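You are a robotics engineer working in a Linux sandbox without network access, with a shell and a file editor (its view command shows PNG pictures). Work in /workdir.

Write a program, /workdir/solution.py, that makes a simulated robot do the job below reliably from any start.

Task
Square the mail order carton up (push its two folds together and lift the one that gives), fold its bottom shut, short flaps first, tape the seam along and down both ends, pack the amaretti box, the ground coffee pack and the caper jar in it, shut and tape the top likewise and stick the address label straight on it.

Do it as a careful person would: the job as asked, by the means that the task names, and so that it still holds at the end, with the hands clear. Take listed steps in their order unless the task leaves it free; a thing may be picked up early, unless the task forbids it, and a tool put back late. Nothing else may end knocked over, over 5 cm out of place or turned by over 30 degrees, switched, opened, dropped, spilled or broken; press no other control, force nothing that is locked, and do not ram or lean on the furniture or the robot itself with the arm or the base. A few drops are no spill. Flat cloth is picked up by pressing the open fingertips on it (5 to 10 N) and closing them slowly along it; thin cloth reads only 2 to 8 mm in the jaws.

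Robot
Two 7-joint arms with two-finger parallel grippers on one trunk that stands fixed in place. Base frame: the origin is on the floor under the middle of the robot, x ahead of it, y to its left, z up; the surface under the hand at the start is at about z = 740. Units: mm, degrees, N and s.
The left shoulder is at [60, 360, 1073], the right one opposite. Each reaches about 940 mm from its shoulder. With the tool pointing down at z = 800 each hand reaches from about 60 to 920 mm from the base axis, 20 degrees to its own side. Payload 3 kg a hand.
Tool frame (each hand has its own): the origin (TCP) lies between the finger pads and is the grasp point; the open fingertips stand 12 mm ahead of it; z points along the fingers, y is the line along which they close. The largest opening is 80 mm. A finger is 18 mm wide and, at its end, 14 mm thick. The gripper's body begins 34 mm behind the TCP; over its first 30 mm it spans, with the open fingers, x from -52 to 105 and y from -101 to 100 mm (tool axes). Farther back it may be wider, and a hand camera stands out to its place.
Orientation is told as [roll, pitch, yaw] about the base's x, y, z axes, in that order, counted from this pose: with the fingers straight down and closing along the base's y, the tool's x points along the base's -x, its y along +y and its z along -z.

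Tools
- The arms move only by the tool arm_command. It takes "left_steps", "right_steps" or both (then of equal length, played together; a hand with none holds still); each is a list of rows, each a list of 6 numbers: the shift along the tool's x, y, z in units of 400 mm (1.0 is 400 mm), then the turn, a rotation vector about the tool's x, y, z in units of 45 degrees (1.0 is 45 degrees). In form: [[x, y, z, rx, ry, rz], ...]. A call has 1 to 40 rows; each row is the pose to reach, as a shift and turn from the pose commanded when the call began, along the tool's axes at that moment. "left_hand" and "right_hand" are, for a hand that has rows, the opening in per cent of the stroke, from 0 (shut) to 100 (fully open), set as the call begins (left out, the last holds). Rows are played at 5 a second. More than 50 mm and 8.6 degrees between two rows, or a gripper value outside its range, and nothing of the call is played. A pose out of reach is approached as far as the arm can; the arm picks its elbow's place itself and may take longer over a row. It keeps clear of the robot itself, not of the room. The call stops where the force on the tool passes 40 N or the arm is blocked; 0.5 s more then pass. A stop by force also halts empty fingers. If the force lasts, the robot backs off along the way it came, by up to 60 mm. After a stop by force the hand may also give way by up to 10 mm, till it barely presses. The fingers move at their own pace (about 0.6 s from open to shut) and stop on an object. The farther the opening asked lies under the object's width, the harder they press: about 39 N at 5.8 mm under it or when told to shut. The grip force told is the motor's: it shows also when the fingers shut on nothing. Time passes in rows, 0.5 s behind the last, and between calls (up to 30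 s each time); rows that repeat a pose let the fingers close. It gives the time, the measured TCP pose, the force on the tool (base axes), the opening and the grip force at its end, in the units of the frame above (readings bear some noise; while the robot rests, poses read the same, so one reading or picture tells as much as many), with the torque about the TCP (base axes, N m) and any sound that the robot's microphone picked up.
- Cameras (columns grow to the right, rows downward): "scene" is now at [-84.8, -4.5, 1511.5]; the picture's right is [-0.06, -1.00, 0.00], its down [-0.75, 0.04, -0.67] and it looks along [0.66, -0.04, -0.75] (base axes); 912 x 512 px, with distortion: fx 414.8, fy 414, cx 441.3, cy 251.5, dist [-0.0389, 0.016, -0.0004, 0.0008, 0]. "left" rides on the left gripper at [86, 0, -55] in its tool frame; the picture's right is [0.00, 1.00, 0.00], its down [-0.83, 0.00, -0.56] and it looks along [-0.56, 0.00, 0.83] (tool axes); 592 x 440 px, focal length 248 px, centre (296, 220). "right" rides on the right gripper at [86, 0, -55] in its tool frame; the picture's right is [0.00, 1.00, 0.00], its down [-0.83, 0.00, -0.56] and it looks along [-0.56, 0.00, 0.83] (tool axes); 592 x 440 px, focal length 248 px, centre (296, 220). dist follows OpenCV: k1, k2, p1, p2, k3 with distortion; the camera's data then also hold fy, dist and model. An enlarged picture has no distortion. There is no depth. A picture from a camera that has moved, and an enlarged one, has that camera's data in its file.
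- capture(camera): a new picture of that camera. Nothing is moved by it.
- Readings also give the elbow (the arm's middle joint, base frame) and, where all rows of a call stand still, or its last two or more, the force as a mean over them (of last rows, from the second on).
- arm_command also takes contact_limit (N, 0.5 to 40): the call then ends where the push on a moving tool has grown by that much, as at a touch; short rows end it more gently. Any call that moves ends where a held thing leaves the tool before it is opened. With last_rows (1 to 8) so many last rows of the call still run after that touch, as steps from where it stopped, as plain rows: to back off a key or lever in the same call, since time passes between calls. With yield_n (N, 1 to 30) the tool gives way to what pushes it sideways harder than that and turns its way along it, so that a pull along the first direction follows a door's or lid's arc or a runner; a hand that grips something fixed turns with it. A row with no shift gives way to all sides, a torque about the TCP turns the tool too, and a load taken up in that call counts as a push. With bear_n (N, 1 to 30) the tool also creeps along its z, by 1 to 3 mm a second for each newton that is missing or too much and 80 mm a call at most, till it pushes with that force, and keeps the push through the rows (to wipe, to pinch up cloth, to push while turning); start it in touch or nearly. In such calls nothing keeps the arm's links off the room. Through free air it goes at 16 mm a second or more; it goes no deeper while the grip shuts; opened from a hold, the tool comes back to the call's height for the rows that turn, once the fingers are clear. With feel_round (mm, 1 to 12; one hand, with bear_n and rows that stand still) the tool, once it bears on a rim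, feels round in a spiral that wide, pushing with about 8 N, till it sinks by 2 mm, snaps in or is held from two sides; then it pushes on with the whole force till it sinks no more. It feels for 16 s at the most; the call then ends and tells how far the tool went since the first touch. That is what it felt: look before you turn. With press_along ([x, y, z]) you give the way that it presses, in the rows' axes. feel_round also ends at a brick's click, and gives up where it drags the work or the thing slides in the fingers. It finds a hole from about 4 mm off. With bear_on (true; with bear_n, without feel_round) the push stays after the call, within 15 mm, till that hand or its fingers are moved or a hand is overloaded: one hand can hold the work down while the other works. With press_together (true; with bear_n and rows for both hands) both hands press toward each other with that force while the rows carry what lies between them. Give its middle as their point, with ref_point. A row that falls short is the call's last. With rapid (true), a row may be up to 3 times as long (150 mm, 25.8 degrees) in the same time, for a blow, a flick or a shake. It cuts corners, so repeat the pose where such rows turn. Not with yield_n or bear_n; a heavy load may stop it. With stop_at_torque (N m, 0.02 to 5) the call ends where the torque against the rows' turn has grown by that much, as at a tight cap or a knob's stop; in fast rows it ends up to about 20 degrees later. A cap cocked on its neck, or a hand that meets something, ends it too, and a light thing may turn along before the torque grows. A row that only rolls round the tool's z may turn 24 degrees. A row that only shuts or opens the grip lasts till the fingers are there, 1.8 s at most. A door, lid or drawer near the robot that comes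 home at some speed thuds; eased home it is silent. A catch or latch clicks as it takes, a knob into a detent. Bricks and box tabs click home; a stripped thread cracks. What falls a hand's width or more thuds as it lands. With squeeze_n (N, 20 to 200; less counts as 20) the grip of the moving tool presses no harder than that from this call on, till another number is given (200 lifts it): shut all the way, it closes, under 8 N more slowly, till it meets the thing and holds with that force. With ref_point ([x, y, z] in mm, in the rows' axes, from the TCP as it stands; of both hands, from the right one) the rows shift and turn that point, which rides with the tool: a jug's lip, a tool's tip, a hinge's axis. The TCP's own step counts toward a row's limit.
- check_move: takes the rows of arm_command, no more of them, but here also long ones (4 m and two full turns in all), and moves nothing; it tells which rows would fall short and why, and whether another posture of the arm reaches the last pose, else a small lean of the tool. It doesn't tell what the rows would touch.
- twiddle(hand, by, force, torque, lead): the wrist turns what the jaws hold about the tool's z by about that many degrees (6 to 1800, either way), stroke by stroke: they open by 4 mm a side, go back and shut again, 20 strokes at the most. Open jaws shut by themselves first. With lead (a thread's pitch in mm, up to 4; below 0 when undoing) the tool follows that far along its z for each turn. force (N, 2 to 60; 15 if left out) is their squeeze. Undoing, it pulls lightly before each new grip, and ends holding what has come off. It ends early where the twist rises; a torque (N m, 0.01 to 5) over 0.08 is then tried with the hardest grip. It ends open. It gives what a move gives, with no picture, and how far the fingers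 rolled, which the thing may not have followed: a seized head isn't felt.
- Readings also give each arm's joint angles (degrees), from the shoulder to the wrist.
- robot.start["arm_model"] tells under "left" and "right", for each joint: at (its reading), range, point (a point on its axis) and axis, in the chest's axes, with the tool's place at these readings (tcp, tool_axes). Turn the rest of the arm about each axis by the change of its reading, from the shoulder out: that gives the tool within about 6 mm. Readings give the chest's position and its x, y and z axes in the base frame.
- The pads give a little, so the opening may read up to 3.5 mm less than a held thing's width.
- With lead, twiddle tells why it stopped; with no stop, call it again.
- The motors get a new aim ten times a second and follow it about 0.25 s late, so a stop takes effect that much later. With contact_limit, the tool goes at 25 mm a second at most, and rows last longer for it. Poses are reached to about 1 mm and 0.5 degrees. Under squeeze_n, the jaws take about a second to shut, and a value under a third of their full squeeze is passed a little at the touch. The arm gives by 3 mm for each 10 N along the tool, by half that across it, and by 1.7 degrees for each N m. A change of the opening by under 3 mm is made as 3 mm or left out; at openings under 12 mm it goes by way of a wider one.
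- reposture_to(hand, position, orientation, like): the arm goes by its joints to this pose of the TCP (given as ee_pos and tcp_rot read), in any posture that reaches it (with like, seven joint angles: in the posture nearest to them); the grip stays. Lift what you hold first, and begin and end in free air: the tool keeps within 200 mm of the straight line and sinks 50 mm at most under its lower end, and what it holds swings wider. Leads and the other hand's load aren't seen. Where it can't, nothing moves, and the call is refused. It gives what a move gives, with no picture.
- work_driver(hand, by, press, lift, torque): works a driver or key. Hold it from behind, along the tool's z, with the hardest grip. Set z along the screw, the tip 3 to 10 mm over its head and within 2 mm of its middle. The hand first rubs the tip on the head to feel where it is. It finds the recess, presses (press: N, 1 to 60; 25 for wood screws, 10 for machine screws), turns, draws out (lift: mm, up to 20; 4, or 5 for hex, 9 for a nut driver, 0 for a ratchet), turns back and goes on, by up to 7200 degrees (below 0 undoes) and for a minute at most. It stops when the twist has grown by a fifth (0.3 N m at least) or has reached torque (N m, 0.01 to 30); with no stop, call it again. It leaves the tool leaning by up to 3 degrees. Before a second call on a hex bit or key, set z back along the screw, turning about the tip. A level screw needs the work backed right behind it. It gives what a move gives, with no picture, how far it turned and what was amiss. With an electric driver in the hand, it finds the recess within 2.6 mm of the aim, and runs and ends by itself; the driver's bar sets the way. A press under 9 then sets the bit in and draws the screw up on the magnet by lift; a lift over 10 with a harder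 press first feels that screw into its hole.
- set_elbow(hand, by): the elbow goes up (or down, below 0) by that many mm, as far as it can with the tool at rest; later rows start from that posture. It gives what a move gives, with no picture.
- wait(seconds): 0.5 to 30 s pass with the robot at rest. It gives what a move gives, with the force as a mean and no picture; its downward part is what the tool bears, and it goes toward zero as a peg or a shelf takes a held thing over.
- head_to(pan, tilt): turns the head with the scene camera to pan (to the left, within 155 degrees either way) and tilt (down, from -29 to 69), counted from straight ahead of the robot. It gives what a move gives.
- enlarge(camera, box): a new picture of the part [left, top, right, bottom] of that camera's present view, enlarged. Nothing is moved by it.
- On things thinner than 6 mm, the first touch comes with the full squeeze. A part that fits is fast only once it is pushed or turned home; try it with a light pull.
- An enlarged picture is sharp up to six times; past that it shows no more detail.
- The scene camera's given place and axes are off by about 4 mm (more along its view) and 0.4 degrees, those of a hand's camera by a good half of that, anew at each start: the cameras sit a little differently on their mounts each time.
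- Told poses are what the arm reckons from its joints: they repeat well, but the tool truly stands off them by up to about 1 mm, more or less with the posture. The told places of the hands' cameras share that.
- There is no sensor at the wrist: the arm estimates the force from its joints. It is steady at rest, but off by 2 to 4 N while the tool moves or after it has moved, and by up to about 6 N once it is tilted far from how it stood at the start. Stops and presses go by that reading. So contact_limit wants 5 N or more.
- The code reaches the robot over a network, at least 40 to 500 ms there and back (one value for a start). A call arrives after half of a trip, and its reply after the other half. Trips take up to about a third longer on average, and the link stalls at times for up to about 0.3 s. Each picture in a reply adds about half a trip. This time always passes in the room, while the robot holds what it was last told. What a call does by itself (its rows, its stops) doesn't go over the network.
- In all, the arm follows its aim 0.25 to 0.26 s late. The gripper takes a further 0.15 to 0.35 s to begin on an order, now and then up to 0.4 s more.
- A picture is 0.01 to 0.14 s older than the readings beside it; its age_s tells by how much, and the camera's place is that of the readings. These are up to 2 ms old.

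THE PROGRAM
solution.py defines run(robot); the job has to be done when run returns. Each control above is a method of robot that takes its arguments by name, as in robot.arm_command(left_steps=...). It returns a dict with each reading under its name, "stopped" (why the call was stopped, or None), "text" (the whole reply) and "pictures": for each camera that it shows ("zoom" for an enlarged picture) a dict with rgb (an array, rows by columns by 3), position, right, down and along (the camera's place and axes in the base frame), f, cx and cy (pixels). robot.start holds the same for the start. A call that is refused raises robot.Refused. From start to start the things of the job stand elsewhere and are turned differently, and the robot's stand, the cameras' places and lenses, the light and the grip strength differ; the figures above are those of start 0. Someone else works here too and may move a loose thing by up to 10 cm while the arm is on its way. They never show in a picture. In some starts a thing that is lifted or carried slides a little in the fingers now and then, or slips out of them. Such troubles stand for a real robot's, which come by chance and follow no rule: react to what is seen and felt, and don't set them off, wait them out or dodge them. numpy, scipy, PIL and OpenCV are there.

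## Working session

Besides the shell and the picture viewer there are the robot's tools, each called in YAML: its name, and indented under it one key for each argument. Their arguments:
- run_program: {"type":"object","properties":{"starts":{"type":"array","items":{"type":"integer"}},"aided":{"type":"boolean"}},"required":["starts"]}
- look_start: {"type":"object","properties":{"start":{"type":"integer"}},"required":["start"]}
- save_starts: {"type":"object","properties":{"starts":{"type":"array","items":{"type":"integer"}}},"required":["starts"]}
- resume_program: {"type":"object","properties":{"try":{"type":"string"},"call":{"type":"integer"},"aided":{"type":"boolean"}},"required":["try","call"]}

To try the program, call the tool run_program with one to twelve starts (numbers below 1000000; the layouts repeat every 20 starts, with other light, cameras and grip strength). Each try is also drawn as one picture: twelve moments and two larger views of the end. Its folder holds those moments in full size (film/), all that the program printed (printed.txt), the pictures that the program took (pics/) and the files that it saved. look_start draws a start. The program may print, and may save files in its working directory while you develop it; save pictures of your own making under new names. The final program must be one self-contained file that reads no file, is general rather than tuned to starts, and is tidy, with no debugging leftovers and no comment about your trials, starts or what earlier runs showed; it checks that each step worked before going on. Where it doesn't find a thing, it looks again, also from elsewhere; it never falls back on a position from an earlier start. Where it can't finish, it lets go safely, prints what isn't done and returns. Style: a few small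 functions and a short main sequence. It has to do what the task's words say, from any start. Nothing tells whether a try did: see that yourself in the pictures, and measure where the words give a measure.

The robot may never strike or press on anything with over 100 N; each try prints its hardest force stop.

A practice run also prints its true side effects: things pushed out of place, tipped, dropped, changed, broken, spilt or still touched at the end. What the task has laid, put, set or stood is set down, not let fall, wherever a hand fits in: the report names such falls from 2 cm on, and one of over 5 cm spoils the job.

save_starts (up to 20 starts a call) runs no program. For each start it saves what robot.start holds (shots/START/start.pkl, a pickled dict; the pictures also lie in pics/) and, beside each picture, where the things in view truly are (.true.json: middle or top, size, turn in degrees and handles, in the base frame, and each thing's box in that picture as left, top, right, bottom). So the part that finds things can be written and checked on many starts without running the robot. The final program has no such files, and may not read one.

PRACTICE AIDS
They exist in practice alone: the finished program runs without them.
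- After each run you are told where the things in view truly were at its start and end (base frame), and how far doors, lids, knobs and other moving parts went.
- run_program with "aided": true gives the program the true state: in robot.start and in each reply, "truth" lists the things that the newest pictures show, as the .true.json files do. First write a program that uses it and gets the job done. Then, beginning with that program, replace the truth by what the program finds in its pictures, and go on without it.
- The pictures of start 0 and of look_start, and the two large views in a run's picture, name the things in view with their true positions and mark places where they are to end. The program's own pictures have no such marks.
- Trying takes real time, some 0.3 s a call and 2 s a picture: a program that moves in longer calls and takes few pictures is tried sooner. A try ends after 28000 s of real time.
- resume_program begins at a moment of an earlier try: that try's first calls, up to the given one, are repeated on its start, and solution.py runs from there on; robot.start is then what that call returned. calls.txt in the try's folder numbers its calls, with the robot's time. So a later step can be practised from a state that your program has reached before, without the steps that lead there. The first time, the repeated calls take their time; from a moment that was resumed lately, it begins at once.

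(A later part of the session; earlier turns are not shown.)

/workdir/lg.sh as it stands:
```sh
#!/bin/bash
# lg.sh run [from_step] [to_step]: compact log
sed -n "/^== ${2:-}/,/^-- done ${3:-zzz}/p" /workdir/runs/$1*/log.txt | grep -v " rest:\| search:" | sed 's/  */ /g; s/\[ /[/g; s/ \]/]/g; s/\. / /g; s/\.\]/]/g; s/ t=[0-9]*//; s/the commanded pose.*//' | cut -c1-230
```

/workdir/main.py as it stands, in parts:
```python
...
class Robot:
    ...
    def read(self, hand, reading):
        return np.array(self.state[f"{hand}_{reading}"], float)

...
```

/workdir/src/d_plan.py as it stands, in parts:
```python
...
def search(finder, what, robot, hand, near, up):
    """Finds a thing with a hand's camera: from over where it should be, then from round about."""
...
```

```bash
cd /workdir && cat > tyaw.py <<'E'
import re,glob,sys
for d in sorted(glob.glob('runs/%s_*'%sys.argv[1])):
    L=open(d+'/log.txt').read(); m=re.search(r'taping Place\(x=(\d+), y=(-?\d+), yaw=(\d+)',L)
    if not m: continue
    o='%s %s'%(d[5:],m.groups())
    for st in ('square_carton','lift_to_taping_place','fold_short_bottom_flaps','fold_long_bottom_flaps','tape_bottom','tape_top'):
        seg=L.split('== '+st)[1].split('-- done')[0] if '== '+st in L else ''
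        p=re.findall(r'picture right .*?lw=(\d+).*?C\[ *([\d.]+) +(-?[\d.]+) .*?yaw (-?[\d.]+)',seg)
        if p: o+=' | %s (%d,%d,%d)s%s'%(st[:6],*map(float,p[-1][1:]),p[-1][0])
    print(o)
E
python3 tyaw.py 088; ./lg.sh 088_start47 square_carton | cut -c1-260
```

```text
088_start41 ('555', '-210', '20') | square (486,-234,82)s88 | lift_t (550,-209,23)s77 | fold_s (551,-208,26)s87 | fold_l (550,-206,26)s87 | tape_b (549,-202,27)s87
088_start47 ('570', '-190', '20') | square (575,-161,82)s88 | lift_t (567,-186,24)s78 | fold_s (568,-186,26)s87 | fold_l (569,-186,26)s87 | tape_b (569,-179,27)s87 | tape_t (568,-189,20)s87
088_start50 ('535', '-230', '24') | square (548,-166,82)s87 | lift_t (536,-227,24)s80 | fold_s (537,-226,26)s87 | fold_l (537,-225,25)s87 | tape_b (538,-224,26)s87 | tape_t (545,-222,24)s87
088_start54 ('555', '-170', '24') | square (524,-169,81)s89 | lift_t (553,-166,24)s80 | fold_s (552,-167,25)s87 | fold_l (551,-166,26)s87 | tape_b (553,-164,28)s87 | tape_t (510,-185,23)s87
088_start55 ('575', '-185', '20') | square (580,-149,81)s88 | lift_t (576,-182,24)s80 | fold_s (575,-183,20)s87 | fold_l (575,-183,20)s87 | tape_b (576,-181,20)s87 | tape_t (573,-183,20)s87
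088_start64 ('545', '-180', '24') | square (540,-173,81)s89 | lift_t (548,-174,24)s81 | fold_s (549,-173,26)s87 | fold_l (549,-173,26)s87 | tape_b (548,-169,26)s87 | tape_t (540,-181,22)s87
088_start68 ('620', '-200', '16') | square (643,-102,79)s89 | lift_t (623,-195,20)s81 | fold_s (623,-194,16)s87 | fold_l (624,-198,17)s87 | tape_b (624,-196,18)s87 | tape_t (642,-191,17)s87
088_start71 ('620', '-200', '16') | square (624,-109,78)s88 | lift_t (621,-196,19)s81 | fold_s (622,-196,15)s87 | fold_l (622,-196,15)s87 | tape_b (623,-196,16)s87 | tape_t (645,-189,16)s87
088_start77 ('555', '-210', '20') | square (524,-211,82)s89 | lift_t (557,-208,24)s80 | fold_s (559,-205,26)s87 | fold_l (559,-204,27)s87 | tape_b (558,-202,27)s87 | tape_t (529,-217,18)s87
088_start78 ('570', '-190', '20') | square (587,-150,81)s88 | lift_t (569,-186,23)s81 | fold_s (571,-186,25)s87 | fold_l (572,-186,26)s87 | tape_b (573,-185,28)s87 | tape_t (579,-182,20)s87
088_start79 ('570', '-190', '20') | square (575,-165,80)s88 | lift_t (570,-188,23)s80 | fold_s (570,-189,26)s87 | fold_l (571,-190,26)s87 | tape_b (575,-188,27)s87 | tape_t (561,-190,20)s87
== square_carton
[83] picture right bbf=0 bw=147 fbf=0 ftf=1 lbf=0 ltf=-1 lw=33 rbf=0 rtf=0 rw=33 C[575 -161 871] yaw 89.5 
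 saw carton (575.8 -161.5 90.0) [33.1 -0.6 1] match 0.98
[84] square_carton:933 l p[585.6 -61.1 1060.1] r[0 0 -57] F[0.2 1.2 0.7] T[-17 13 9] o24.4 g0 e1322 | r p[566.5 -263.8 1060.4] r[0 0 -57] F[0.4 2.1 1.5] T[-20 8 0] o24.1 g0 e1395 
[85] square_carton:934 l p[585 -59.4 1025.4] r[0 0 -57] F[0.8 -0.2 0.7] T[6 5 5] o24.4 g0 e1319 | r p[566.2 -263.5 1025.7] r[0 0 -57] F[0.3 0.5 0.7] T[-13 6 15] o24.1 g0 e1391 
[86] square_carton:935 l p[585.1 -59.2 983.7] r[0 0 -57] F[-0.2 -0.2 0.4] T[-7 6 21] o24.4 g0 e1308 | r p[566.2 -263.4 983.7] r[0 0 -57] F[1.1 -1.2 3.7] T[11 29 -11] o24.1 g0 e1388 
[87] square_carton:936 l p[583.4 -61 983.7] r[0 0 -57] F[0.5 0.4 0.8] T[-12 10 9] o3.5 g19 e1308 | r p[568.3 -262 983.5] r[0 0 -57] F[1 -1.4 2.7] T[13 28 -4] o3.5 g19 e1386 
[88] square_carton:937 l p[583.4 -61 983.7] r[0 0 -57] F[0.6 0.2 0.8] T[-14 8 8] o3.5 g19 e1308 | r p[568.3 -262 983.5] r[0 0 -57] F[1 -1.4 2.7] T[13 30 -4] o3.5 g19 e1386 
[89] square_carton:938 l p[603.6 -53 995] r[0 0 -8] F[2.2 0.3 0.2] T[16 20 6] o3.5 g20 e1308 | r p[547.5 -269.8 994.9] r[0 0 -8] F[0.4 -1.6 0] T[-14 -2 -4] o3.5 g20 e1393 
[90] square_carton:939 l p[603.6 -52.6 985.7] r[0 0 -8] F[0.4 0.4 1] T[-7 11 13] o3.5 g20 e1306 | r p[547.6 -270.2 985.6] r[0 0 -8] F[1.2 0.1 0.3] T[-6 18 -4] o3.5 g20 e1391 
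[91] square_carton:940 l p[604.5 -52.8 985.8] r[0 0 -8] F[0.4 0.3 0.6] T[-12 9 13] o30.4 g0 e1306 | r p[547.9 -269.2 985.8] r[0 0 -8] F[1.1 0.9 0.6] T[-4 18 -7] o30.4 g0 e1391 
[92] square_carton:941 l p[604.2 -52.7 1060.4] r[0 0 -8] F[0 0.4 -0.7] T[0 -2 22] o30.4 g0 e1321 | r p[547.5 -269.3 1060] r[0 0 -8] F[1.1 -0.4 0.5] T[13 20 2] o30.4 g0 e1397 
[95] picture right bbf=0 bw=91 fbf=0 ftf=1 lbf=0 ltf=-1 lw=88 rbf=0 rtf=0 rw=88 C[575.5 -161 871] yaw 82.6 
 saw carton (576.5 -161.8 82.2) [88.2 0 0.3] match 0.93
-- done square_carton at call 95
== lift_to_taping_place
[97] picture right bbf=0 bw=91 fbf=0 ftf=1 lbf=0 ltf=-1 lw=88 rbf=0 rtf=0 rw=88 C[575.5 -161 871] yaw 82.6 
 saw carton (575.5 -161.8 82.2) [87.9 0.1 0.6] match 0.93
[99] lift_to_taping_place:958 l p[500.9 -149.8 1059.9] r[0 0 -98] F[0.5 1.4 -1] T[-21 14 14] o30.4 g0 e1327 
[100] lift_to_taping_place:959 l p[501.3 -149.1 985] r[0 0 -97] F[0.6 -2 1.7] T[1 5 14] o30.4 g0 e1311 
[101] lift_to_taping_place:960 l p[500.5 -149 985] r[0 0 -97] F[0.9 -2 1.8] T[10 10 12] o3.5 g19 e1312 
[102] lift_to_taping_place:961 l p[551.3 -115.2 1003.2] r[0 0 -156] F[-0.4 -0.1 -1.5] T[-4 -1 17] o3.5 g20 e1302 
[103] lift_to_taping_place:962 l p[551.3 -115.3 987.5] r[0 0 -156] F[0 0.8 -0.4] T[-12 13 18] o3.5 g20 e1299 
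[104] lift_to_taping_place:963 l p[551.2 -115.4 987.5] r[0 0 -156] F[-0.1 0.7 -0.3] T[-23 4 20] o30.4 g0 e1299 
[105] lift_to_taping_place:964 l p[551.2 -116.1 1047.7] r[0 0 -156] F[-1.4 1 0.9] T[0 -7 7] o30.4 g0 e1311 
[108] picture right bbf=0 btf=0 bw=101 fbf=0 ftf=1 lbf=0 lw=78 rbf=0 rtf=0 rw=78 C[567 -186.5 871] yaw 24.0 
 saw carton (567.0 -187.0 24.4) [78.3 -0.8 -0.6] match 0.92
-- done lift_to_taping_place at call 108
== fold_short_bottom_flaps
[110] picture right bbf=0 btf=0 bw=101 fbf=0 ftf=1 lbf=0 lw=78 rbf=0 rtf=0 rw=78 C[567 -186.5 871] yaw 24.0 
 saw carton (567.0 -187.0 24.4) [78.3 -0.7 -0.8] match 0.93
[111] stroke_short_flaps:985 l p[643.5 16.3 1065.7] r[0 -18 -66] F[1.2 -0.1 -0.2] T[0 17 0] o80.0 g0 e1350 | r p[489.9 -389.9 1064.1] r[0 -18 114] F[0.5 2 2.5] T[-22 17 -7] o80.0 g0 e1398 
[112] stroke_short_flaps:986 l p[731.9 -104.4 976.8] r[0 -18 -65] F[1.6 0.2 -0.7] T[-5 7 5] o80.0 g0 e1211 | r p[402.6 -268.8 976.6] r[0 -18 114] F[-0.5 -0.5 1.6] T[0 7 -9] o80.0 g0 e1394 
[113] stroke_short_flaps:988 l p[693.9 -123.3 897.4] r[0 -18 -66] F[-3.5 -1 -0.9] T[-14 5 4] o80.0 g0 e1206 | r p[438.5 -252.2 898.1] r[0 -18 114] F[4.1 1.2 1] T[10 13 -7] o80.0 g0 e1395 
[114] stroke_short_flaps:989 l p[675.2 -129.3 964.7] r[0 -18 -66] F[0.4 -1.5 -0.9] T[10 11 6] o80.0 g0 e1247 | r p[462.2 -241.8 963.7] r[0 -18 114] F[0.4 1.2 1.2] T[-1 5 10] o80.0 g0 e1397 
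[115] stroke_short_flaps:990 l p[634.2 11.5 1064.5] r[0 -18 -66] F[-0.1 0.5 -0.6] T[-5 -8 -3] o80.0 g0 e1353 | r p[499.4 -386.8 1064.2] r[0 -18 114] F[-0.6 1.3 1.2] T[-8 9 -17] o80.0 g0 e1398 
[118] picture right bbf=-1 btf=1 bw=92 fbf=-1 ftf=0 lbf=100 lw=87 rbf=100 rtf=0 rw=87 C[568.5 -186 871] yaw 26.0 
 saw carton (569.5 -186.0 26.4) [87.6 102.2 -1.1] match 0.96
-- done fold_short_bottom_flaps at call 118
== fold_long_bottom_flaps
[120] picture right bbf=-1 btf=1 bw=92 fbf=-1 ftf=0 lbf=100 lw=87 rbf=100 rtf=0 rw=87 C[568.5 -186 871] yaw 26.0 
 saw carton (570.0 -186.2 26.4) [87 102.9 -1.2] match 0.95
[121] fold_long_bottom_flaps:1023 l p[503.7 -53 1065.7] r[0 -40 -64] F[0.7 0.8 -0.1] T[5 12 -5] o80.0 g0 e1389 | r p[635.8 -318.7 1066.1] r[0 -40 117] F[-0.6 -0.5 2] T[8 2 -9] o80.0 g0 e1348 
[122] fold_long_bottom_flaps:1024 l p[521.4 -88.9 992.3] r[0 -40 -64] F[1.7 1.4 1.5] T[7 19 2] o80.0 g0 e1358 | r p[618.5 -282.6 994.6] r[0 -40 117] F[0.8 1.6 2.7] T[-22 12 2] o80.0 g0 e1346 
[123] fold_long_bottom_flaps:1025 l p[552.9 -149.8 945.6] r[0 -40 -64] F[0.9 2.5 8.8] T[-6 6 7] o79.8 g0 e1311 | r p[588 -220.5 945.8] r[0 -40 117] F[-2.3 -0.4 9.5] T[-14 2 -2] o80.0 g0 e1347 
[124] release_long_flaps:1006 l p[536.9 -119.5 985.1] r[0 -40 -64] F[0 1.3 0.7] T[8 -1 6] o80.0 g0 e1343 | r p[602.6 -251.4 986.8] r[0 -40 117] F[-0.5 1.1 2.9] T[-18 3 -16] o80.0 g0 e1352 
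[125] release_long_flaps:1007 l p[509 -61.2 1054.6] r[0 -40 -64] F[0.8 0.5 0.3] T[-2 -9 -3] o80.0 g0 e1384 | r p[632 -309.9 1055.9] r[0 -40 116] F[-0.3 0.5 2.2] T[-2 3 -10] o80.0 g0 e1349 
[128] picture right bbf=42 btf=0 bw=92 fbf=42 ftf=0 lbf=95 lw=87 rbf=96 rtf=0 rw=87 C[569 -186.5 871] yaw 26.3 
 saw carton (569.0 -186.5 26.6) [87.6 99.3 43.3] match 0.97
-- done fold_long_bottom_flaps at call 128
== tape_bottom
[130] picture right bbf=42 btf=0 bw=92 fbf=42 ftf=0 lbf=95 lw=87 rbf=96 rtf=0 rw=87 C[569 -186.5 871] yaw 26.3 
 saw carton (569.0 -186.0 26.6) [87.3 99.6 43] match 0.97
[132] hold_long_flaps:1189 l p[504.8 -216.7 1010.8] r[0 0 27] F[1.1 0.4 2.1] T[-14 16 18] o80.0 g0 e1254 
[133] hold_long_flaps:1190 l p[505 -216.7 981.6] r[0 0 27] F[0.9 -0.2 1.2] T[-10 10 10] o80.0 g0 e1249 
[134] hold_long_flaps:1193 l p[506.1 -216 977.9] r[0 0 27] F[0.5 0.6 1.7] T[-16 7 17] o62.3 g0 e1247 
[135] hold_long_flaps:1193 l p[506.1 -216.5 971.6] r[0 0 27] F[1.4 0.6 6.2] T[-4 5 15] o50.5 g0 e1246 
[136] hold_long_flaps:1193 l p[505.8 -216.4 963.7] r[0 0 27] F[0.1 0.3 7.6] T[-11 9 34] o41.2 g0 e1245 
[137] hold_long_flaps:1193 l p[505.9 -216.6 954] r[0 0 27] F[0.4 -1.1 8.8] T[0 4 18] o34.5 g0 e1240 
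[138] hold_long_flaps:1193 l p[506.2 -216.8 942.2] r[0 0 27] F[-0.8 0.2 10.7] T[-17 -12 22] o33.6 g0 e1238 
[139] hold_long_flaps:1194 r p[671.9 -325.2 1117.1] r[0 0 117] F[-0.9 0.7 1.8] T[-15 -16 -4] o80.0 g0 e1370 
[140] picture right bbf=90 btf=0 bw=92 fbf=90 ftf=1 lbf=90 ltf=-1 lw=87 rbf=91 I[571.0, -184.0, 921.0] -153.0 
 held at (567.5 -184.5 26.8) match 0.90
[142] picture right bbf=90 btf=0 bw=92 fbf=90 ftf=1 lbf=90 ltf=-1 lw=87 rbf=91 I[572.0, -184.0, 921.0] -153.0 
 shows red 1.00 (10)
 saw tape gun (738.2 -590.5 6.6) err -0.8 -1.5 0.6 match 0.60
[143] grasp_gun:1094 r p[700.8 -611.4 829] r[0 -18 7] F[-0.2 0.8 2.2] T[-16 12 4] o58.0 g0 e1266 
[144] grasp_gun:1095 r p[700.3 -610.4 768.6] r[0 -18 7] F[-1.2 0.4 0.2] T[-15 -9 2] o58.0 g0 e1232 
[145] grasp_gun:1096 r p[700.6 -610.7 768.2] r[0 -18 7] F[-0.7 -0.5 0.8] T[-17 15 -1] o22.0 g20 e1231 
[146] picture right bbf=90 btf=0 bw=92 fbf=90 ftf=1 lbf=90 ltf=-1 lw=87 rbf=91 I[571.0, -184.0, 921.0] -153.0 
 shows red 1.00 (10)
[147] using_gun:1174 r p[700 -610.9 838.3] r[0 -18 6] F[-0.7 0.9 -2.6] T[-31 18 -10] o22.0 g20 e1272 
[148] run_tape:1246 r p[724.8 -109.3 1135] r[1 72 -63] F[-1.1 -0.3 -1.8] T[14 24 -32] o22.0 g19 e1235 
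[149] run_tape:1247 r p[724.7 -108.9 1062.8] r[1 72 -63] F[-0.6 0.4 -1.5] T[-7 7 -22] o22.0 g20 e1223 
[150] run_tape:1248 r p[717.6 -112.4 1062.9] r[1 72 -63] F[-0.3 0.9 -1.1] T[-9 1 -20] o22.0 g20 e1233 
 push -0.1 at (116, -48, 0) [15.5 0 0]
[151] run_tape:1248 r p[715.8 -112.7 1062.4] r[0 72 -63] F[-1.1 0.4 -1.1] T[-13 -5 -26] o22.0 g20 e1234 
 push -0.4 at (116, -48, 0) [14 0 0]
[152] run_tape:1248 r p[714.5 -113.2 1062.7] r[1 72 -63] F[-0.6 -0.1 -1.2] T[-15 -4 -30] o22.0 g19 e1237 
 push -0.3 at (116, -48, 0) [12.5 0 0]
[153] run_tape:1248 r p[713.3 -114.3 1062.9] r[1 72 -63] F[-0.6 0 -1.6] T[-7 -1 -28] o22.0 g20 e1238 
 push -0.3 at (116, -48, 0) [11 0 0]
[154] run_tape:1248 r p[711.9 -115.2 1062.5] r[1 72 -63] F[-0.8 -0.4 -2.1] T[-7 2 -24] o22.0 g20 e1240 
 push -0.5 at (116, -48, 0) [9.5 0 0]
[155] run_tape:1248 r p[710.6 -115.8 1063.2] r[1 72 -63] F[-0.7 -0.1 -1.4] T[-2 -7 -23] o22.0 g19 e1242 
 push -0.1 at (116, -48, 0) [8 0 0]
[156] run_tape:1248 r p[709.9 -115.7 1062.5] r[2 72 -62] F[0.8 0.2 -1.1] T[7 -36 -33] o22.0 g19 e1243 
 push 1.5 at (116, -48, 0) [6.5 0 0]
[157] run_tape:1248 r p[708.8 -116.3 1062.8] r[2 72 -62] F[1.9 0 -1.3] T[15 -44 -32] o22.0 g19 e1246 
 push 2.2 at (116, -48, 0) [5 0 0]
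[158] run_tape:1248 r p[705.9 -118.1 1063.1] r[3 72 -61] F[2.2 1.8 -0.7] T[27 -55 -44] o22.3 g20 e1249 
 push 3.2 at (116, -48, 0) [1.5 0 0]
[159] run_tape:1248 r p[702.6 -119.1 1063.3] r[4 72 -60] F[1.7 2 -1.2] T[13 -59 -41] o22.3 g20 e1253 
 push 2.9 at (116, -48, 0) [-1.8 0 0]
[160] run_tape:1248 r p[700.1 -120.4 1062.6] r[3 72 -60] F[2.3 2.2 -1.5] T[10 -58 -36] o22.9 g20 e1256 
 push 3.1 at (116, -48, 0) [-5.4 0 0]
[161] run_tape:1248 r p[697 -122.1 1063.1] r[4 72 -60] F[3.1 2.8 -1.3] T[21 -53 -34] o23.2 g20 e1258 
 push 3.5 at (116, -48, 0) [-8.8 0 0]
[162] run_tape:1248 r p[694.7 -123.3 1062.8] r[4 72 -60] F[3.8 3.2 -1] T[21 -59 -22] o23.5 g20 e1261 
 push 4.0 at (116, -48, 0) [-11.6 0 0]
[163] run_tape:1248 r p[692.5 -124.7 1073.4] r[4 72 -60] F[2.5 3 -1.9] T[11 -55 -32] o23.5 g20 e1267 
 push 3.2 at (116, -38, 0) [-13.7 0 0]
[164] run_tape:1248 r p[689.6 -125.9 1083.5] r[4 72 -60] F[2.8 2.3 -1.4] T[25 -64 -42] o23.8 g19 e1272 
 push 3.7 at (116, -27, 0) [-16.9 0 0]
[165] run_tape:1248 r p[687.2 -126.8 1095.7] r[4 72 -60] F[3 2.2 -3] T[42 -55 -31] o24.1 g20 e1277 
 push 3.7 at (116, -15, 0) [-19.4 0 0]
[166] run_tape:1249 r p[667.2 -136.9 1127] r[18 71 -46] F[-1.1 0.8 -1.3] T[-19 16 -28] o22.3 g19 e1306 
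[167] run_tape:1251 r p[663.1 -139.9 1133.3] r[30 70 -35] F[-0.7 0.4 -1.8] T[-6 25 -31] o22.0 g19 e1314 
[168] run_tape:1252 r p[663.1 -139.5 1133.9] r[30 70 -35] F[-0.9 0.4 -1.5] T[-7 22 -34] o22.0 g20 e1314 
 push -1.5 at (103, 10, 10) [0 0 10.5]
[169] run_tape:1252 r p[663.3 -139.4 1133] r[30 70 -35] F[-1.1 0.7 -1] T[-15 24 -42] o22.0 g19 e1313 
 push -1.0 at (103, 10, 10) [0 0 9]
[170] run_tape:1252 r p[663 -139 1131.2] r[30 70 -35] F[-0.8 0.6 -1.1] T[-15 21 -30] o22.0 g20 e1313 
 push -1.1 at (103, 10, 10) [0 0 7.5]
[171] run_tape:1252 r p[662.8 -139 1129.4] r[30 70 -35] F[-1.3 1.1 -1.3] T[-14 19 -30] o22.0 g20 e1313 
 push -1.3 at (103, 10, 10) [0 0 6]
[172] run_tape:1252 r p[663.1 -139.8 1128.6] r[30 70 -35] F[-1.7 0.3 -1.4] T[-8 15 -38] o22.0 g19 e1313 
 push -1.4 at (103, 10, 10) [0 0 4.5]
[173] run_tape:1252 r p[663 -139.6 1127.9] r[30 70 -35] F[-1.4 0.8 1.5] T[-4 19 -31] o22.0 g20 e1313 
 push 1.5 at (103, 10, 10) [0 0 3]
[174] run_tape:1252 r p[662.9 -139.7 1127.9] r[30 70 -35] F[-1.5 0.5 5.9] T[-5 23 -31] o22.0 g20 e1313 
 push 5.9 at (103, 10, 10) [0 0 1.5]
[175] run_tape:1252 r p[662.9 -139.7 1127.9] r[30 70 -35] F[-1.5 0.5 6] T[-4 22 -32] o22.0 g19 e1313 
 push 6.0 at (103, 10, 10) [0 0 1.5]
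[176] run_tape:1252 r p[662.9 -139.7 1127.9] r[30 70 -35] F[-1.4 0.6 5.9] T[-2 23 -30] o22.0 g19 e1313 
 push 5.9 at (103, 10, 10) [0 0 1.5]
[177] run_tape:1252 r p[662.9 -139.7 1127.9] r[30 70 -35] F[-1.6 0.5 5.9] T[-4 21 -31] o22.0 g20 e1313 
 push 5.9 at (103, 10, 10) [0 0 1.5]
[178] run_tape:1252 r p[657.8 -141.9 1127.6] r[31 70 -34] F[-0.3 1.6 7.3] T[10 5 -22] o22.0 g20 e1317 
 push 7.3 at (97, 10, 10) [0 0 1.5]
[179] run_tape:1252 r p[653 -144 1127.8] r[31 70 -34] F[0.3 1.9 6.6] T[1 2 -17] o22.0 g20 e1321 
 push 6.6 at (91, 10, 10) [0 0 1.5]
[180] run_tape:1252 r p[647.3 -147.2 1127.7] r[31 70 -34] F[1 2.5 6.7] T[8 -1 -9] o22.0 g19 e1324 
 push 6.7 at (85, 10, 10) [0 0 1.5]
[181] run_tape:1253 r p[634.2 -153.8 1127.7] r[32 70 -34] F[1.4 2.4 7.8] T[20 8 -14] o22.0 g19 e1333 
[182] run_tape:1254 l p[505.4 -215.6 966] r[0 0 27] F[0.2 1 -2.8] T[-17 7 2] o32.2 g0 e1243 
[183] run_tape:1255 l p[430.3 -63.8 1026.3] r[0 0 27] F[-0.6 0.1 0.8] T[0 0 15] o80.0 g0 e1375 
[184] run_tape:1256 r p[494 -223.3 1127.5] r[37 68 -29] F[0.8 2.4 11.6] T[5 -8 -19] o22.0 g19 e1388 
[185] run_tape:1257 l p[555.3 -90.5 987.4] r[0 -40 -64] F[0.4 0.4 0.9] T[13 5 -2] o80.0 g0 e1304 
[186] run_tape:1258 l p[568.9 -118.1 952] r[0 -40 -64] F[1.3 1.4 1.5] T[-11 20 0] o80.0 g0 e1278 
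[187] run_tape:1259 l p[568.1 -118.4 943.6] r[0 -40 -64] F[2.5 0.2 16.8] T[-2 32 0] o80.0 g0 e1275 
[188] run_tape:1260 r p[377.5 -281.2 1081.1] r[68 50 -1] F[-1.3 0.9 -0.9] T[-17 32 -28] o22.0 g20 e1399 
< truncated lines 154-590 >
....2] T[6 17 -10] o80.0 g0 e1370 
[551] picture right bbf=90 btf=90 bw=92 fbf=90 ftf=90 lbf=89 ltf=89 lw=87 rbf=89 rtf=89 I[566.0, -193.0, 748.0] 21.0 
 held at (573.0 -190.0 20.6) match 0.92
[553] picture right bbf=90 btf=90 bw=92 fbf=90 ftf=90 lbf=89 ltf=89 lw=87 rbf=89 rtf=89 I[566.0, -193.0, 748.0] 21.0 
 shows red 1.00 (10)
 saw tape gun (744.1 -588.9 4.1) match 0.62
[554] grasp_gun:1094 r p[704.5 -609 829.1] r[0 -18 4] F[-0.6 0.9 1.5] T[-20 -3 -9] o58.0 g0 e1266 
[555] grasp_gun:1095 r p[704.3 -608.5 768.1] r[0 -18 4] F[-0.4 1.3 1.3] T[-17 10 -6] o58.0 g0 e1229 
[556] grasp_gun:1096 r p[704.9 -608.3 768.5] r[0 -18 4] F[0.7 0.7 0.7] T[-19 -10 -17] o22.0 g20 e1229 
[557] picture right bbf=90 btf=90 bw=92 fbf=90 ftf=90 lbf=89 ltf=89 lw=87 rtf=89 I[566.0, -193.0, 748.0] 21.0 
 shows red 1.00 (10)
[558] using_gun:1174 r p[704.5 -608.2 838.5] r[0 -18 4] F[0.6 -0.2 -2.3] T[-19 46 7] o22.0 g19 e1270 
[559] run_tape:1246 r p[731.3 -128.7 1058.6] r[1 72 -69] F[-1.1 1 -1.4] T[-16 10 -33] o22.0 g19 e1242 
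[560] run_tape:1247 r p[731.3 -129.8 985.5] r[-1 72 -70] F[-1.2 0.4 -0.7] T[-17 1 -32] o22.0 g19 e1215 
[561] run_tape:1248 r p[723.5 -131.7 986.1] r[-1 72 -70] F[-1.2 0.3 -2.1] T[-9 12 -30] o22.0 g20 e1225 
 push -0.9 at (116, -48, 0) [15.5 0 0]
[562] run_tape:1248 r p[722.2 -132.8 985.4] r[-1 72 -70] F[-1.5 0 -2.1] T[-8 6 -30] o22.0 g20 e1226 
 push -0.8 at (116, -48, 0) [14 0 0]
[563] run_tape:1248 r p[720.9 -133 985.5] r[-1 72 -70] F[-1.4 0.1 -2.1] T[-10 8 -32] o22.0 g20 e1228 
 push -0.9 at (116, -48, 0) [12.5 0 0]
[564] run_tape:1248 r p[719.5 -133.7 985.9] r[-1 72 -70] F[-1.1 -0.1 -2.7] T[4 8 -35] o22.0 g20 e1229 
 push -0.6 at (116, -48, 0) [11 0 0]
[565] run_tape:1248 r p[717.9 -134.3 985.4] r[0 72 -70] F[-0.8 -1.2 -3.1] T[16 3 -34] o22.0 g19 e1231 
 push -0.3 at (116, -48, 0) [9.5 0 0]
[566] run_tape:1248 r p[716.8 -134.5 985.3] r[1 72 -69] F[-0.2 -1 -2.7] T[28 -13 -37] o22.0 g19 e1232 
 push 0.6 at (116, -48, 0) [8 0 0]
[567] run_tape:1248 r p[715.8 -134.8 985.5] r[2 72 -68] F[0.6 -0.2 -2.7] T[28 -26 -36] o22.0 g19 e1234 
 push 1.4 at (116, -48, 0) [6.5 0 0]
[568] run_tape:1248 r p[712.5 -135.7 985.3] r[3 72 -66] F[1.7 2.1 -2.7] T[27 -48 -33] o22.0 g19 e1237 
 push 2.8 at (116, -48, 0) [3 0 0]
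[569] run_tape:1248 r p[709.6 -136.7 985.9] r[3 72 -66] F[2.2 2.2 -2.4] T[29 -46 -24] o22.3 g20 e1241 
 push 2.9 at (116, -48, 0) [-0.1 0 0]
[570] run_tape:1248 r p[707.5 -137.4 985.8] r[4 72 -66] F[2.4 2.2 -1.7] T[28 -47 -19] o22.6 g19 e1242 
 push 3.0 at (116, -48, 0) [-2.8 0 0]
[571] run_tape:1248 r p[704.6 -138.9 985.8] r[4 72 -66] F[3.2 1.7 -1.3] T[33 -49 -15] o22.9 g20 e1245 
 push 3.3 at (116, -48, 0) [-5.5 0 0]
[572] run_tape:1248 r p[703.1 -139.3 985.4] r[4 72 -66] F[3.6 1.3 -1.1] T[33 -48 -21] o22.9 g19 e1247 
 push 3.4 at (116, -48, 0) [-7.6 0 0]
[573] run_tape:1248 r p[700.7 -139.9 995.3] r[4 72 -66] F[3.4 1.6 -1.7] T[28 -50 -20] o23.2 g19 e1253 
 push 3.4 at (116, -38, 0) [-9.6 0 0]
[574] run_tape:1248 r p[698.6 -141.1 1006.4] r[4 72 -66] F[3.9 2.3 -2] T[20 -50 -21] o23.5 g19 e1259 
 push 3.5 at (116, -27, 0) [-11.6 0 0]
[575] run_tape:1248 r p[697.4 -141.7 1018.8] r[4 72 -66] F[4.5 2.2 -1.3] T[28 -45 -8] o23.8 g20 e1264 
 push 3.7 at (116, -15, 0) [-13.4 0 0]
[576] run_tape:1249 r p[677.2 -148.8 1051.1] r[19 71 -51] F[2 1.6 1.7] T[3 -3 -20] o23.2 g20 e1296 
[577] run_tape:1251 r p[667.5 -153 1056.9] r[29 70 -42] F[0.1 -1.3 -2.1] T[-3 24 -28] o22.0 g20 e1308 
[578] run_tape:1252 r p[667.4 -152.9 1057.1] r[29 70 -42] F[0 -1.4 -2.1] T[-2 22 -31] o22.0 g19 e1308 
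 push -2.1 at (103, 10, 10) [0 0 10.5]
[579] run_tape:1252 r p[666.9 -153.2 1056] r[29 70 -42] F[-0.2 -0.9 -1.8] T[-4 20 -34] o22.0 g19 e1308 
 push -1.8 at (103, 10, 10) [0 0 9]
[580] run_tape:1252 r p[667.3 -153.5 1054.1] r[29 70 -42] F[-0.4 -1.4 -1.9] T[1 11 -32] o22.0 g20 e1307 
 push -1.9 at (103, 10, 10) [0 0 7.5]
[581] run_tape:1252 r p[667 -153.1 1053.9] r[29 70 -42] F[-0.4 -1.3 -0.1] T[1 12 -36] o22.0 g19 e1307 
 push -0.1 at (103, 10, 10) [0 0 6]
[582] run_tape:1252 r p[666.9 -153.1 1053.7] r[29 70 -42] F[-0.5 -1.9 5.6] T[1 15 -36] o22.0 g19 e1307 
 push 5.6 at (103, 10, 10) [0 0 4.5]
[583] run_tape:1252 r p[666.9 -153.2 1053.7] r[29 70 -42] F[-0.5 -1.8 5.6] T[1 16 -33] o22.0 g20 e1307 
 push 5.6 at (103, 10, 10) [0 0 4.5]
[584] run_tape:1252 r p[666.9 -153.2 1053.7] r[29 70 -42] F[-0.5 -1.9 5.7] T[-2 15 -35] o22.0 g19 e1307 
 push 5.7 at (103, 10, 10) [0 0 4.5]
[585] run_tape:1252 r p[666.9 -153.2 1053.7] r[29 70 -42] F[-0.6 -2 5.7] T[0 15 -36] o22.0 g20 e1307 
 push 5.7 at (103, 10, 10) [0 0 4.5]
[586] run_tape:1252 r p[666.9 -153.2 1053.7] r[29 70 -42] F[-0.5 -2 5.6] T[0 16 -34] o22.0 g19 e1307 
 push 5.6 at (103, 10, 10) [0 0 4.5]
[587] run_tape:1252 r p[661.9 -155.2 1053.6] r[30 70 -41] F[0.6 0.2 6.4] T[4 0 -23] o22.0 g20 e1311 
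 push 6.4 at (97, 10, 10) [0 0 4.5]
[588] run_tape:1252 r p[655.8 -157.2 1053.6] r[30 70 -41] F[0.4 0.7 6.1] T[0 9 -25] o22.0 g19 e1314 
 push 6.1 at (91, 10, 10) [0 0 4.5]
[589] run_tape:1252 r p[650.1 -159.3 1053.6] r[30 70 -41] F[0.6 1 6.8] T[-9 7 -18] o22.0 g20 e1317 
 push 6.8 at (85, 10, 10) [0 0 4.5]
[590] run_tape:1253 r p[636.8 -164.6 1053.9] r[30 70 -41] F[0.5 0.4 9] T[-4 12 -21] o22.0 g20 e1327 
[591] run_tape:1254 l p[502.5 -214.9 892.8] r[0 0 21] F[-0.3 -0.5 -0.7] T[-1 8 10] o32.2 g0 e1239 
[592] run_tape:1255 l p[442.4 -56.2 951.8] r[0 0 21] F[2.2 -0.8 2.6] T[6 26 6] o79.5 g0 e1364 
[593] run_tape:1256 r p[490.5 -219.5 1053.8] r[35 68 -36] F[0.9 0.7 8.2] T[0 5 -22] o22.0 g19 e1385 
[594] run_tape:1257 l p[564.6 -97.3 913.7] r[0 -40 -70] F[-1.8 -0.8 0.1] T[8 -13 2] o79.5 g0 e1272 
[595] run_tape:1258 l p[574.6 -124.5 878.6] r[0 -40 -70] F[-1 0.6 0.4] T[20 -7 2] o79.5 g0 e1244 
[596] run_tape:1259 l p[575.2 -124.8 869.6] r[0 -40 -70] F[-2.9 2.5 15.6] T[10 34 8] o79.5 g0 e1236 
[597] run_tape:1260 r p[368.1 -264.4 1008.9] r[68 50 -8] F[-0.8 -0.1 -1.8] T[-14 28 -37] o22.0 g20 e1399 
[598] run_tape:1260 r p[332.4 -278.9 991.6] r[75 38 -2] F[-1 0.3 -1.5] T[-22 31 -32] o22.0 g19 e1399 
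[600] run_tape:1263 r p[284.4 -297 932.9] r[85 15 2] F[-0.7 0.1 -0.7] T[-25 31 -32] o22.0 g19 e1389 
 push 1.6 at (-122, -9, 74) [-17.5 0 4.5]
[601] run_tape:1263 r p[285.6 -296 933.1] r[85 15 2] F[-0.4 -0.6 -0.5] T[-26 26 -28] o22.0 g20 e1389 
 push 1.5 at (-122, -9, 74) [-16 0 4.5]
[602] run_tape:1263 r p[286.6 -295.1 932.3] r[85 15 2] F[-0.6 -0.5 -1] T[-15 27 -33] o22.0 g20 e1388 
 push 1.5 at (-122, -9, 74) [-14.5 0 4.5]
[603] run_tape:1263 r p[287.8 -295.3 931.7] r[85 15 2] F[-0.4 -0.7 -1.8] T[-11 29 -30] o22.0 g19 e1388 
 push 1.4 at (-122, -9, 74) [-13 0 4.5]
[604] run_tape:1263 r p[288.9 -295.2 932.2] r[85 15 2] F[-0.2 -0.1 -1.9] T[-11 29 -30] o22.0 g20 e1388 
 push 1.1 at (-122, -9, 74) [-11.5 0 4.5]
[605] run_tape:1263 r p[290.6 -294.4 931.5] r[85 15 2] F[-0.5 0 -2] T[-8 38 -35] o22.0 g20 e1388 
 push 1.5 at (-122, -9, 74) [-10 0 4.5]
[606] run_tape:1263 r p[291.3 -293.3 932.1] r[85 15 2] F[-0.2 -0.3 -1.4] T[-15 37 -35] o22.0 g19 e1387 
 push 1.4 at (-122, -9, 74) [-8.5 0 4.5]
[607] run_tape:1263 r p[293.1 -293.7 931.1] r[85 15 2] F[-0.2 -0.1 -2] T[-12 44 -26] o22.0 g19 e1386 
 push 1.6 at (-122, -9, 74) [-7 0 4.5]
[608] run_tape:1263 r p[293.5 -293.2 931.6] r[85 16 2] F[-2.5 -1 -2] T[-13 63 -26] o22.0 g19 e1387 
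 push 4.0 at (-122, -9, 74) [-5.5 0 4.5]
[609] run_tape:1263 r p[295.4 -292.9 931.5] r[85 16 2] F[-5.3 -2.2 -1.1] T[-34 81 -27] o22.3 g20 e1387 
 push 7.0 at (-122, -9, 74) [-3.3 0 4.5]
[610] run_tape:1263 r p[295.4 -292.9 931.5] r[85 16 2] F[-5.3 -2.1 -1] T[-33 83 -29] o22.3 g20 e1387 
 push 7.0 at (-122, -9, 74) [-3.3 0 4.5]
[611] run_tape:1263 r p[295.4 -292.9 931.5] r[85 16 2] F[-5.3 -2.2 -0.9] T[-31 77 -31] o22.3 g20 e1387 
 push 6.8 at (-122, -9, 74) [-3.2 0 4.5]
[612] run_tape:1263 r p[295.6 -292.8 924.2] r[85 16 2] F[-3.5 -1.9 -0.9] T[-36 60 -19] o22.3 g20 e1384 
 push 5.1 at (-122, -17, 74) [-3 0 4.5]
[613] run_tape:1263 r p[296.7 -292.1 915.8] r[85 16 2] F[-5.4 -2 -0.3] T[-47 69 -18] o22.3 g19 e1380 
 push 6.8 at (-122, -25, 74) [-1.1 0 4.5]
[614] run_tape:1263 r p[297.4 -291.9 907.4] r[85 16 2] F[-4.6 -1.8 -0.6] T[-41 75 -26] o22.6 g20 e1375 
 push 6.3 at (-122, -33, 74) [-0.8 0 4.5]
[615] run_tape:1263 r p[298.7 -291.9 899.4] r[85 16 2] F[-5.3 -3.1 -1.2] T[-40 68 -30] o22.9 g20 e1371 
 push 6.9 at (-122, -41, 74) [-0.1 0 4.5]
[616] run_tape:1263 r p[298.3 -291.8 892] r[85 16 2] F[-5 -1.6 -1.3] T[-31 66 -27] o22.9 g19 e1366 
 push 6.1 at (-122, -49, 74) [0 0 4.5]
[617] run_tape:1263 r p[298.8 -291.2 891.5] r[85 16 2] F[-5.8 -2 -1.4] T[-37 72 -24] o22.9 g19 e1366 
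 push 7.0 at (-122, -49, 74) [0.9 0 4.5]
[618] run_tape:1264 r p[400.2 -253 984.8] r[58 58 -15] F[-3.8 -0.8 1.2] T[-25 43 -36] o23.5 g19 e1392 
[619] run_tape:1265 r p[382.5 -260.4 984.9] r[58 58 -15] F[-0.4 0.7 -1.1] T[-11 22 -23] o23.5 g19 e1395 
[620] run_tape:1266 r p[371.6 -330.7 1004.3] r[58 58 -15] F[0.2 0.3 -1.1] T[-21 24 -17] o23.5 g20 e1396 
[621] run_tape:1267 l p[575.5 -104.1 891.9] r[0 -40 -70] F[1.5 1.1 -2.5] T[-9 -2 -4] o79.5 g0 e1255 
[622] run_tape:1268 r p[372.1 -480 1064.8] r[58 58 -15] F[-0.9 -1 -1.9] T[-12 26 -35] o22.3 g20 e1386 
[624] rest-REPOSTURE:497 l p[449.5 419.9 1100.7] r[0 0 0] F[0.3 1 1.1] T[-4 4 7] o79.5 g0 e1388 [2 -29 -10 143 -5 66 -4] 
[625] return_gun:1160 r p[705.1 -608.8 798.2] r[0 -18 4] F[-0.8 -0.5 -3] T[-10 22 6] o22.3 g20 e1250 
[626] return_gun:1161 r p[703.9 -608.8 767.5] r[0 -18 4] F[-0.9 0.4 -1.6] T[-23 32 3] o22.3 g19 e1230 
[627] release_gun:1102 r p[704.9 -608.7 768] r[0 -18 4] F[-2.2 1.2 2.8] T[-12 7 0] o52.2 g0 e1230 
[628] release_gun:1103 r p[704.7 -608.8 827.7] r[0 -18 4] F[-1.3 0.4 1.3] T[-14 -4 7] o52.2 g0 e1267 
[631] picture right bbf=90 btf=90 bw=92 fbf=90 ftf=90 lbf=89 ltf=90 lw=87 rtf=90 rw=87 C[568.5 -189 797] yaw 20.5 
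 saw carton (568.0 -189.2 20.6) [92.1 90 84.3] match 0.99
[632] picture right bbf=90 btf=90 bw=92 fbf=90 ftf=90 lbf=89 ltf=90 lw=87 rtf=90 rw=87 C[568.5 -189 797] yaw 20.5 
 shows tape 1.00 (82)
[633] is_taped:1279 r p[465.9 -228.5 1001.3] r[0 0 20] F[0.3 -0.2 1.8] T[5 4 -3] o52.2 g0 e1398 
[634] picture right bbf=90 btf=90 bw=92 fbf=90 ftf=90 lbf=89 ltf=90 lw=87 rtf=90 rw=87 C[568.5 -189 797] yaw 20.5 
 shows tape 1.00 (82)
[635] is_taped:1279 r p[672.4 -151 1000.3] r[0 0 -159] F[-0.7 0.9 2.9] T[-19 -8 -5] o52.2 g0 e1337 
[636] picture right bbf=90 btf=90 bw=92 fbf=90 ftf=90 ltf=90 rbf=89 rtf=90 rw=87 I[565.0, -190.0, 748.0] 20.0 
 shows tape 0.93 (76)
-- done tape_top at call 636
== stick_label
[637] label_on_carton:1484 r p[556.6 -156 1069] r[0 0 20] F[0 1.3 0.7] T[-1 5 8] o52.2 g0 e1391 
[638] picture right btf=90 bw=92 fbf=90 ftf=90 lbf=89 ltf=90 lw=87 rbf=89 rtf=90 rw=87 C[568.5 -189 797] yaw 20.5 
[640] picture right bbf=90 btf=90 bw=92 fbf=90 ftf=90 lbf=89 ltf=90 lw=87 rtf=90 rw=87 C[568.5 -189 797] yaw 20.5 
 saw carton (568.2 -189.2 20.6) [92.2 90 84.9] match 0.99
[641] slide_carton:1405 l p[518.2 -53.8 980.6] r[0 -25 -69] F[1 -0.3 0.1] T[23 3 6] o79.5 g0 e1367 | r p[619.7 -325.7 979.6] r[0 -25 111] F[-0.4 0.6 2.2] T[1 4 -13] o80.0 g0 e1358 
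[642] slide_carton:1406 l p[530.7 -86.6 841.6] r[0 -25 -69] F[0.4 -0.9 0.5] T[15 2 10] o79.5 g0 e1297 | r p[607.2 -293.5 840] r[0 -25 111] F[-0.1 0.4 3.3] T[-13 -2 -9] o80.0 g0 e1318 
[643] slide_carton:1407 l p[566.2 -180.2 847.2] r[0 -25 -69] F[0.8 0 -1] T[8 16 9] o79.5 g0 e1250 | r p[642.2 -386.5 844.6] r[0 -25 111] F[-1.8 0.2 3.4] T[-8 -16 -9] o80.0 g0 e1299 
[644] slide_carton:1408 l p[553.9 -146.4 980.8] r[0 -25 -69] F[1.4 -0.3 1.1] T[13 15 1] o79.5 g0 e1328 | r p[654 -419.6 980.2] r[0 -25 111] F[-0.8 0 2.2] T[-6 -4 -6] o80.0 g0 e1335 
[647] picture right bbf=90 btf=90 bw=92 fbf=90 ftf=90 lbf=89 ltf=89 lw=87 rbf=89 rtf=89 rw=87 C[603 -281.5 797] yaw 20.6 
 saw carton (602.4 -282.1 20.9) [92.4 90 84.9] match 0.99
[649] picture right bbf=90 btf=90 bw=92 fbf=90 ftf=90 ltf=89 rbf=89 rtf=89 rw=87 
 saw label (791.4 -22.4 8.2) err 0.4 -1.4 -0.8 match 0.98
[650] peel_label:1443 r p[678.4 -40.3 888.7] r[-40 0 98] F[-1.1 -0.1 1.1] T[-33 4 -2] o29.9 g0 e1289 
[651] peel_label:1444 r p[709.9 -35.5 836.4] r[-40 0 98] F[0 -0.2 0.1] T[-7 -3 -1] o29.9 g0 e1240 
[652] peel_label:1445 r p[738.6 -30.2 820.4] r[-40 0 98] F[-1.3 -0.7 2.1] T[-21 -3 5] o29.9 g0 e1213 
[653] peel_label:1446 r p[743.5 -28.7 826.9] r[-40 0 98] F[-1.3 -0.4 0.9] T[-11 0 -1] o15.7 g0 e1217 
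[654] peel_label:1447 r p[750.5 -28.4 840.5] r[-40 0 98] F[0.1 -0.2 1] T[-15 8 -7] o15.7 g0 e1223 
[655] peel_label:1448 r p[750.5 -28.3 840.7] r[-40 0 98] F[0.3 0.4 0.9] T[-24 11 -5] o0.3 g20 e1223 
[656] peel_label:1449 r p[707.2 -34.1 900.8] r[-40 0 98] F[-0.4 -0.5 -0.1] T[-5 2 0] o0.3 g19 e1282 
[657] peel_label:1450 r p[706.2 -34.4 990.8] r[-40 0 98] F[0.2 0 0.7] T[-8 9 -3] o0.3 g19 e1325 
[658] lay_label:1461 r p[597.5 -244.6 994.8] r[-30 0 111] F[0.2 -0.3 1.6] T[0 16 -12] o0.3 g19 e1390 
[659] lay_label:1462 r p[552.4 -262.1 884.3] r[-30 0 111] F[1.3 -0.5 1.8] T[-6 -3 1] o0.3 g19 e1362 
[660] lay_label:1463 l p[608.6 -119.7 940.3] r[0 -45 -79] F[0.3 0.8 0.9] T[10 2 -4] o0.0 g16 e1299 
[661] lay_label:1464 l p[624.6 -203.2 879.2] r[0 -45 -79] F[3.6 1.2 0.3] T[9 36 -17] o0.0 g15 e1219 
[662] lay_label:1465 l p[624.5 -203.1 870.3] r[0 -45 -79] F[0.9 1.1 8] T[25 40 -13] o0.0 g16 e1216 
[663] lay_label:1466 r p[551.3 -262.2 884] r[-30 0 111] F[-1.2 -0.4 1.7] T[-13 -9 -6] o16.5 g0 e1361 
[664] lay_label:1467 r p[536.4 -268.2 884.4] r[-30 0 111] F[-1 0.9 1.6] T[-18 -3 -7] o16.5 g0 e1366 
[665] lay_label:1469 r p[509.9 -278.3 909.5] r[-30 0 111] F[-0.1 0.7 0.9] T[-23 10 -8] o16.5 g0 e1384 
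[666] lay_label:1470 r p[528.8 -331 1010.2] r[0 0 111] F[1.5 -0.4 1.7] T[3 9 -2] o16.5 g0 e1356 
[668] rest-REPOSTURE:497 r p[450 -559.8 1099.6] r[0 0 0] F[1.2 -0.5 3.4] T[7 22 6] o16.5 g0 e1393 [3 -23 -27 136 -11 65 -18] 
[669] lay_label:1472 l p[624.9 -203.2 891.4] r[0 -45 -79] F[1.5 1.2 -0.5] T[7 15 -5] o0.0 g15 e1227 
[671] rest-REPOSTURE:497 l p[450.1 419.7 1100.3] r[0 0 0] F[1 -0.2 1.2] T[-7 22 30] o0.0 g16 e1389 [2 -29 -10 142 -5 66 -4] 
[672] label_on_carton:1484 r p[589.4 -248.8 1069.7] r[0 0 21] F[-0.3 -0.5 2] T[-1 10 -5] o16.5 g0 e1390 
[673] picture right bbf=90 btf=90 bw=92 fbf=90 ftf=90 lbf=89 ltf=89 lw=87 rbf=89 rtf=89 rw=87 C[600 -284.5 797] yaw 20.6 
[674] press_label:1477 r p[585.9 -250.5 942] r[0 0 21] F[0.4 0.6 2.7] T[-6 10 -4] o0.0 g14 e1374 
[675] press_label:1479 r p[623.4 -237 881.5] r[0 0 21] F[-0.4 0.7 3] T[-8 9 -9] o0.0 g14 e1339 
[676] press_label:1480 r p[623.2 -236.6 882] r[0 0 21] F[-1.2 1.1 2.1] T[-10 -5 -12] o0.0 g13 e1340 
[677] press_label:1479 r p[586.1 -250.4 881.9] r[0 0 21] F[0.8 0.2 1.3] T[3 27 -6] o0.0 g13 e1356 
[678] press_label:1480 r p[585.6 -250.8 881.3] r[0 0 21] F[1.3 -0.3 2.8] T[6 12 -4] o0.0 g13 e1356 
[679] press_label:1479 r p[547.4 -264.5 881.7] r[0 0 21] F[-0.9 -0.1 1.9] T[12 0 10] o0.0 g14 e1370 
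[680] press_label:1480 r p[548.1 -264.8 881.9] r[0 0 21] F[-1.2 -0.8 1.4] T[16 -3 2] o0.0 g14 e1370 
-- done stick_label at call 681
```

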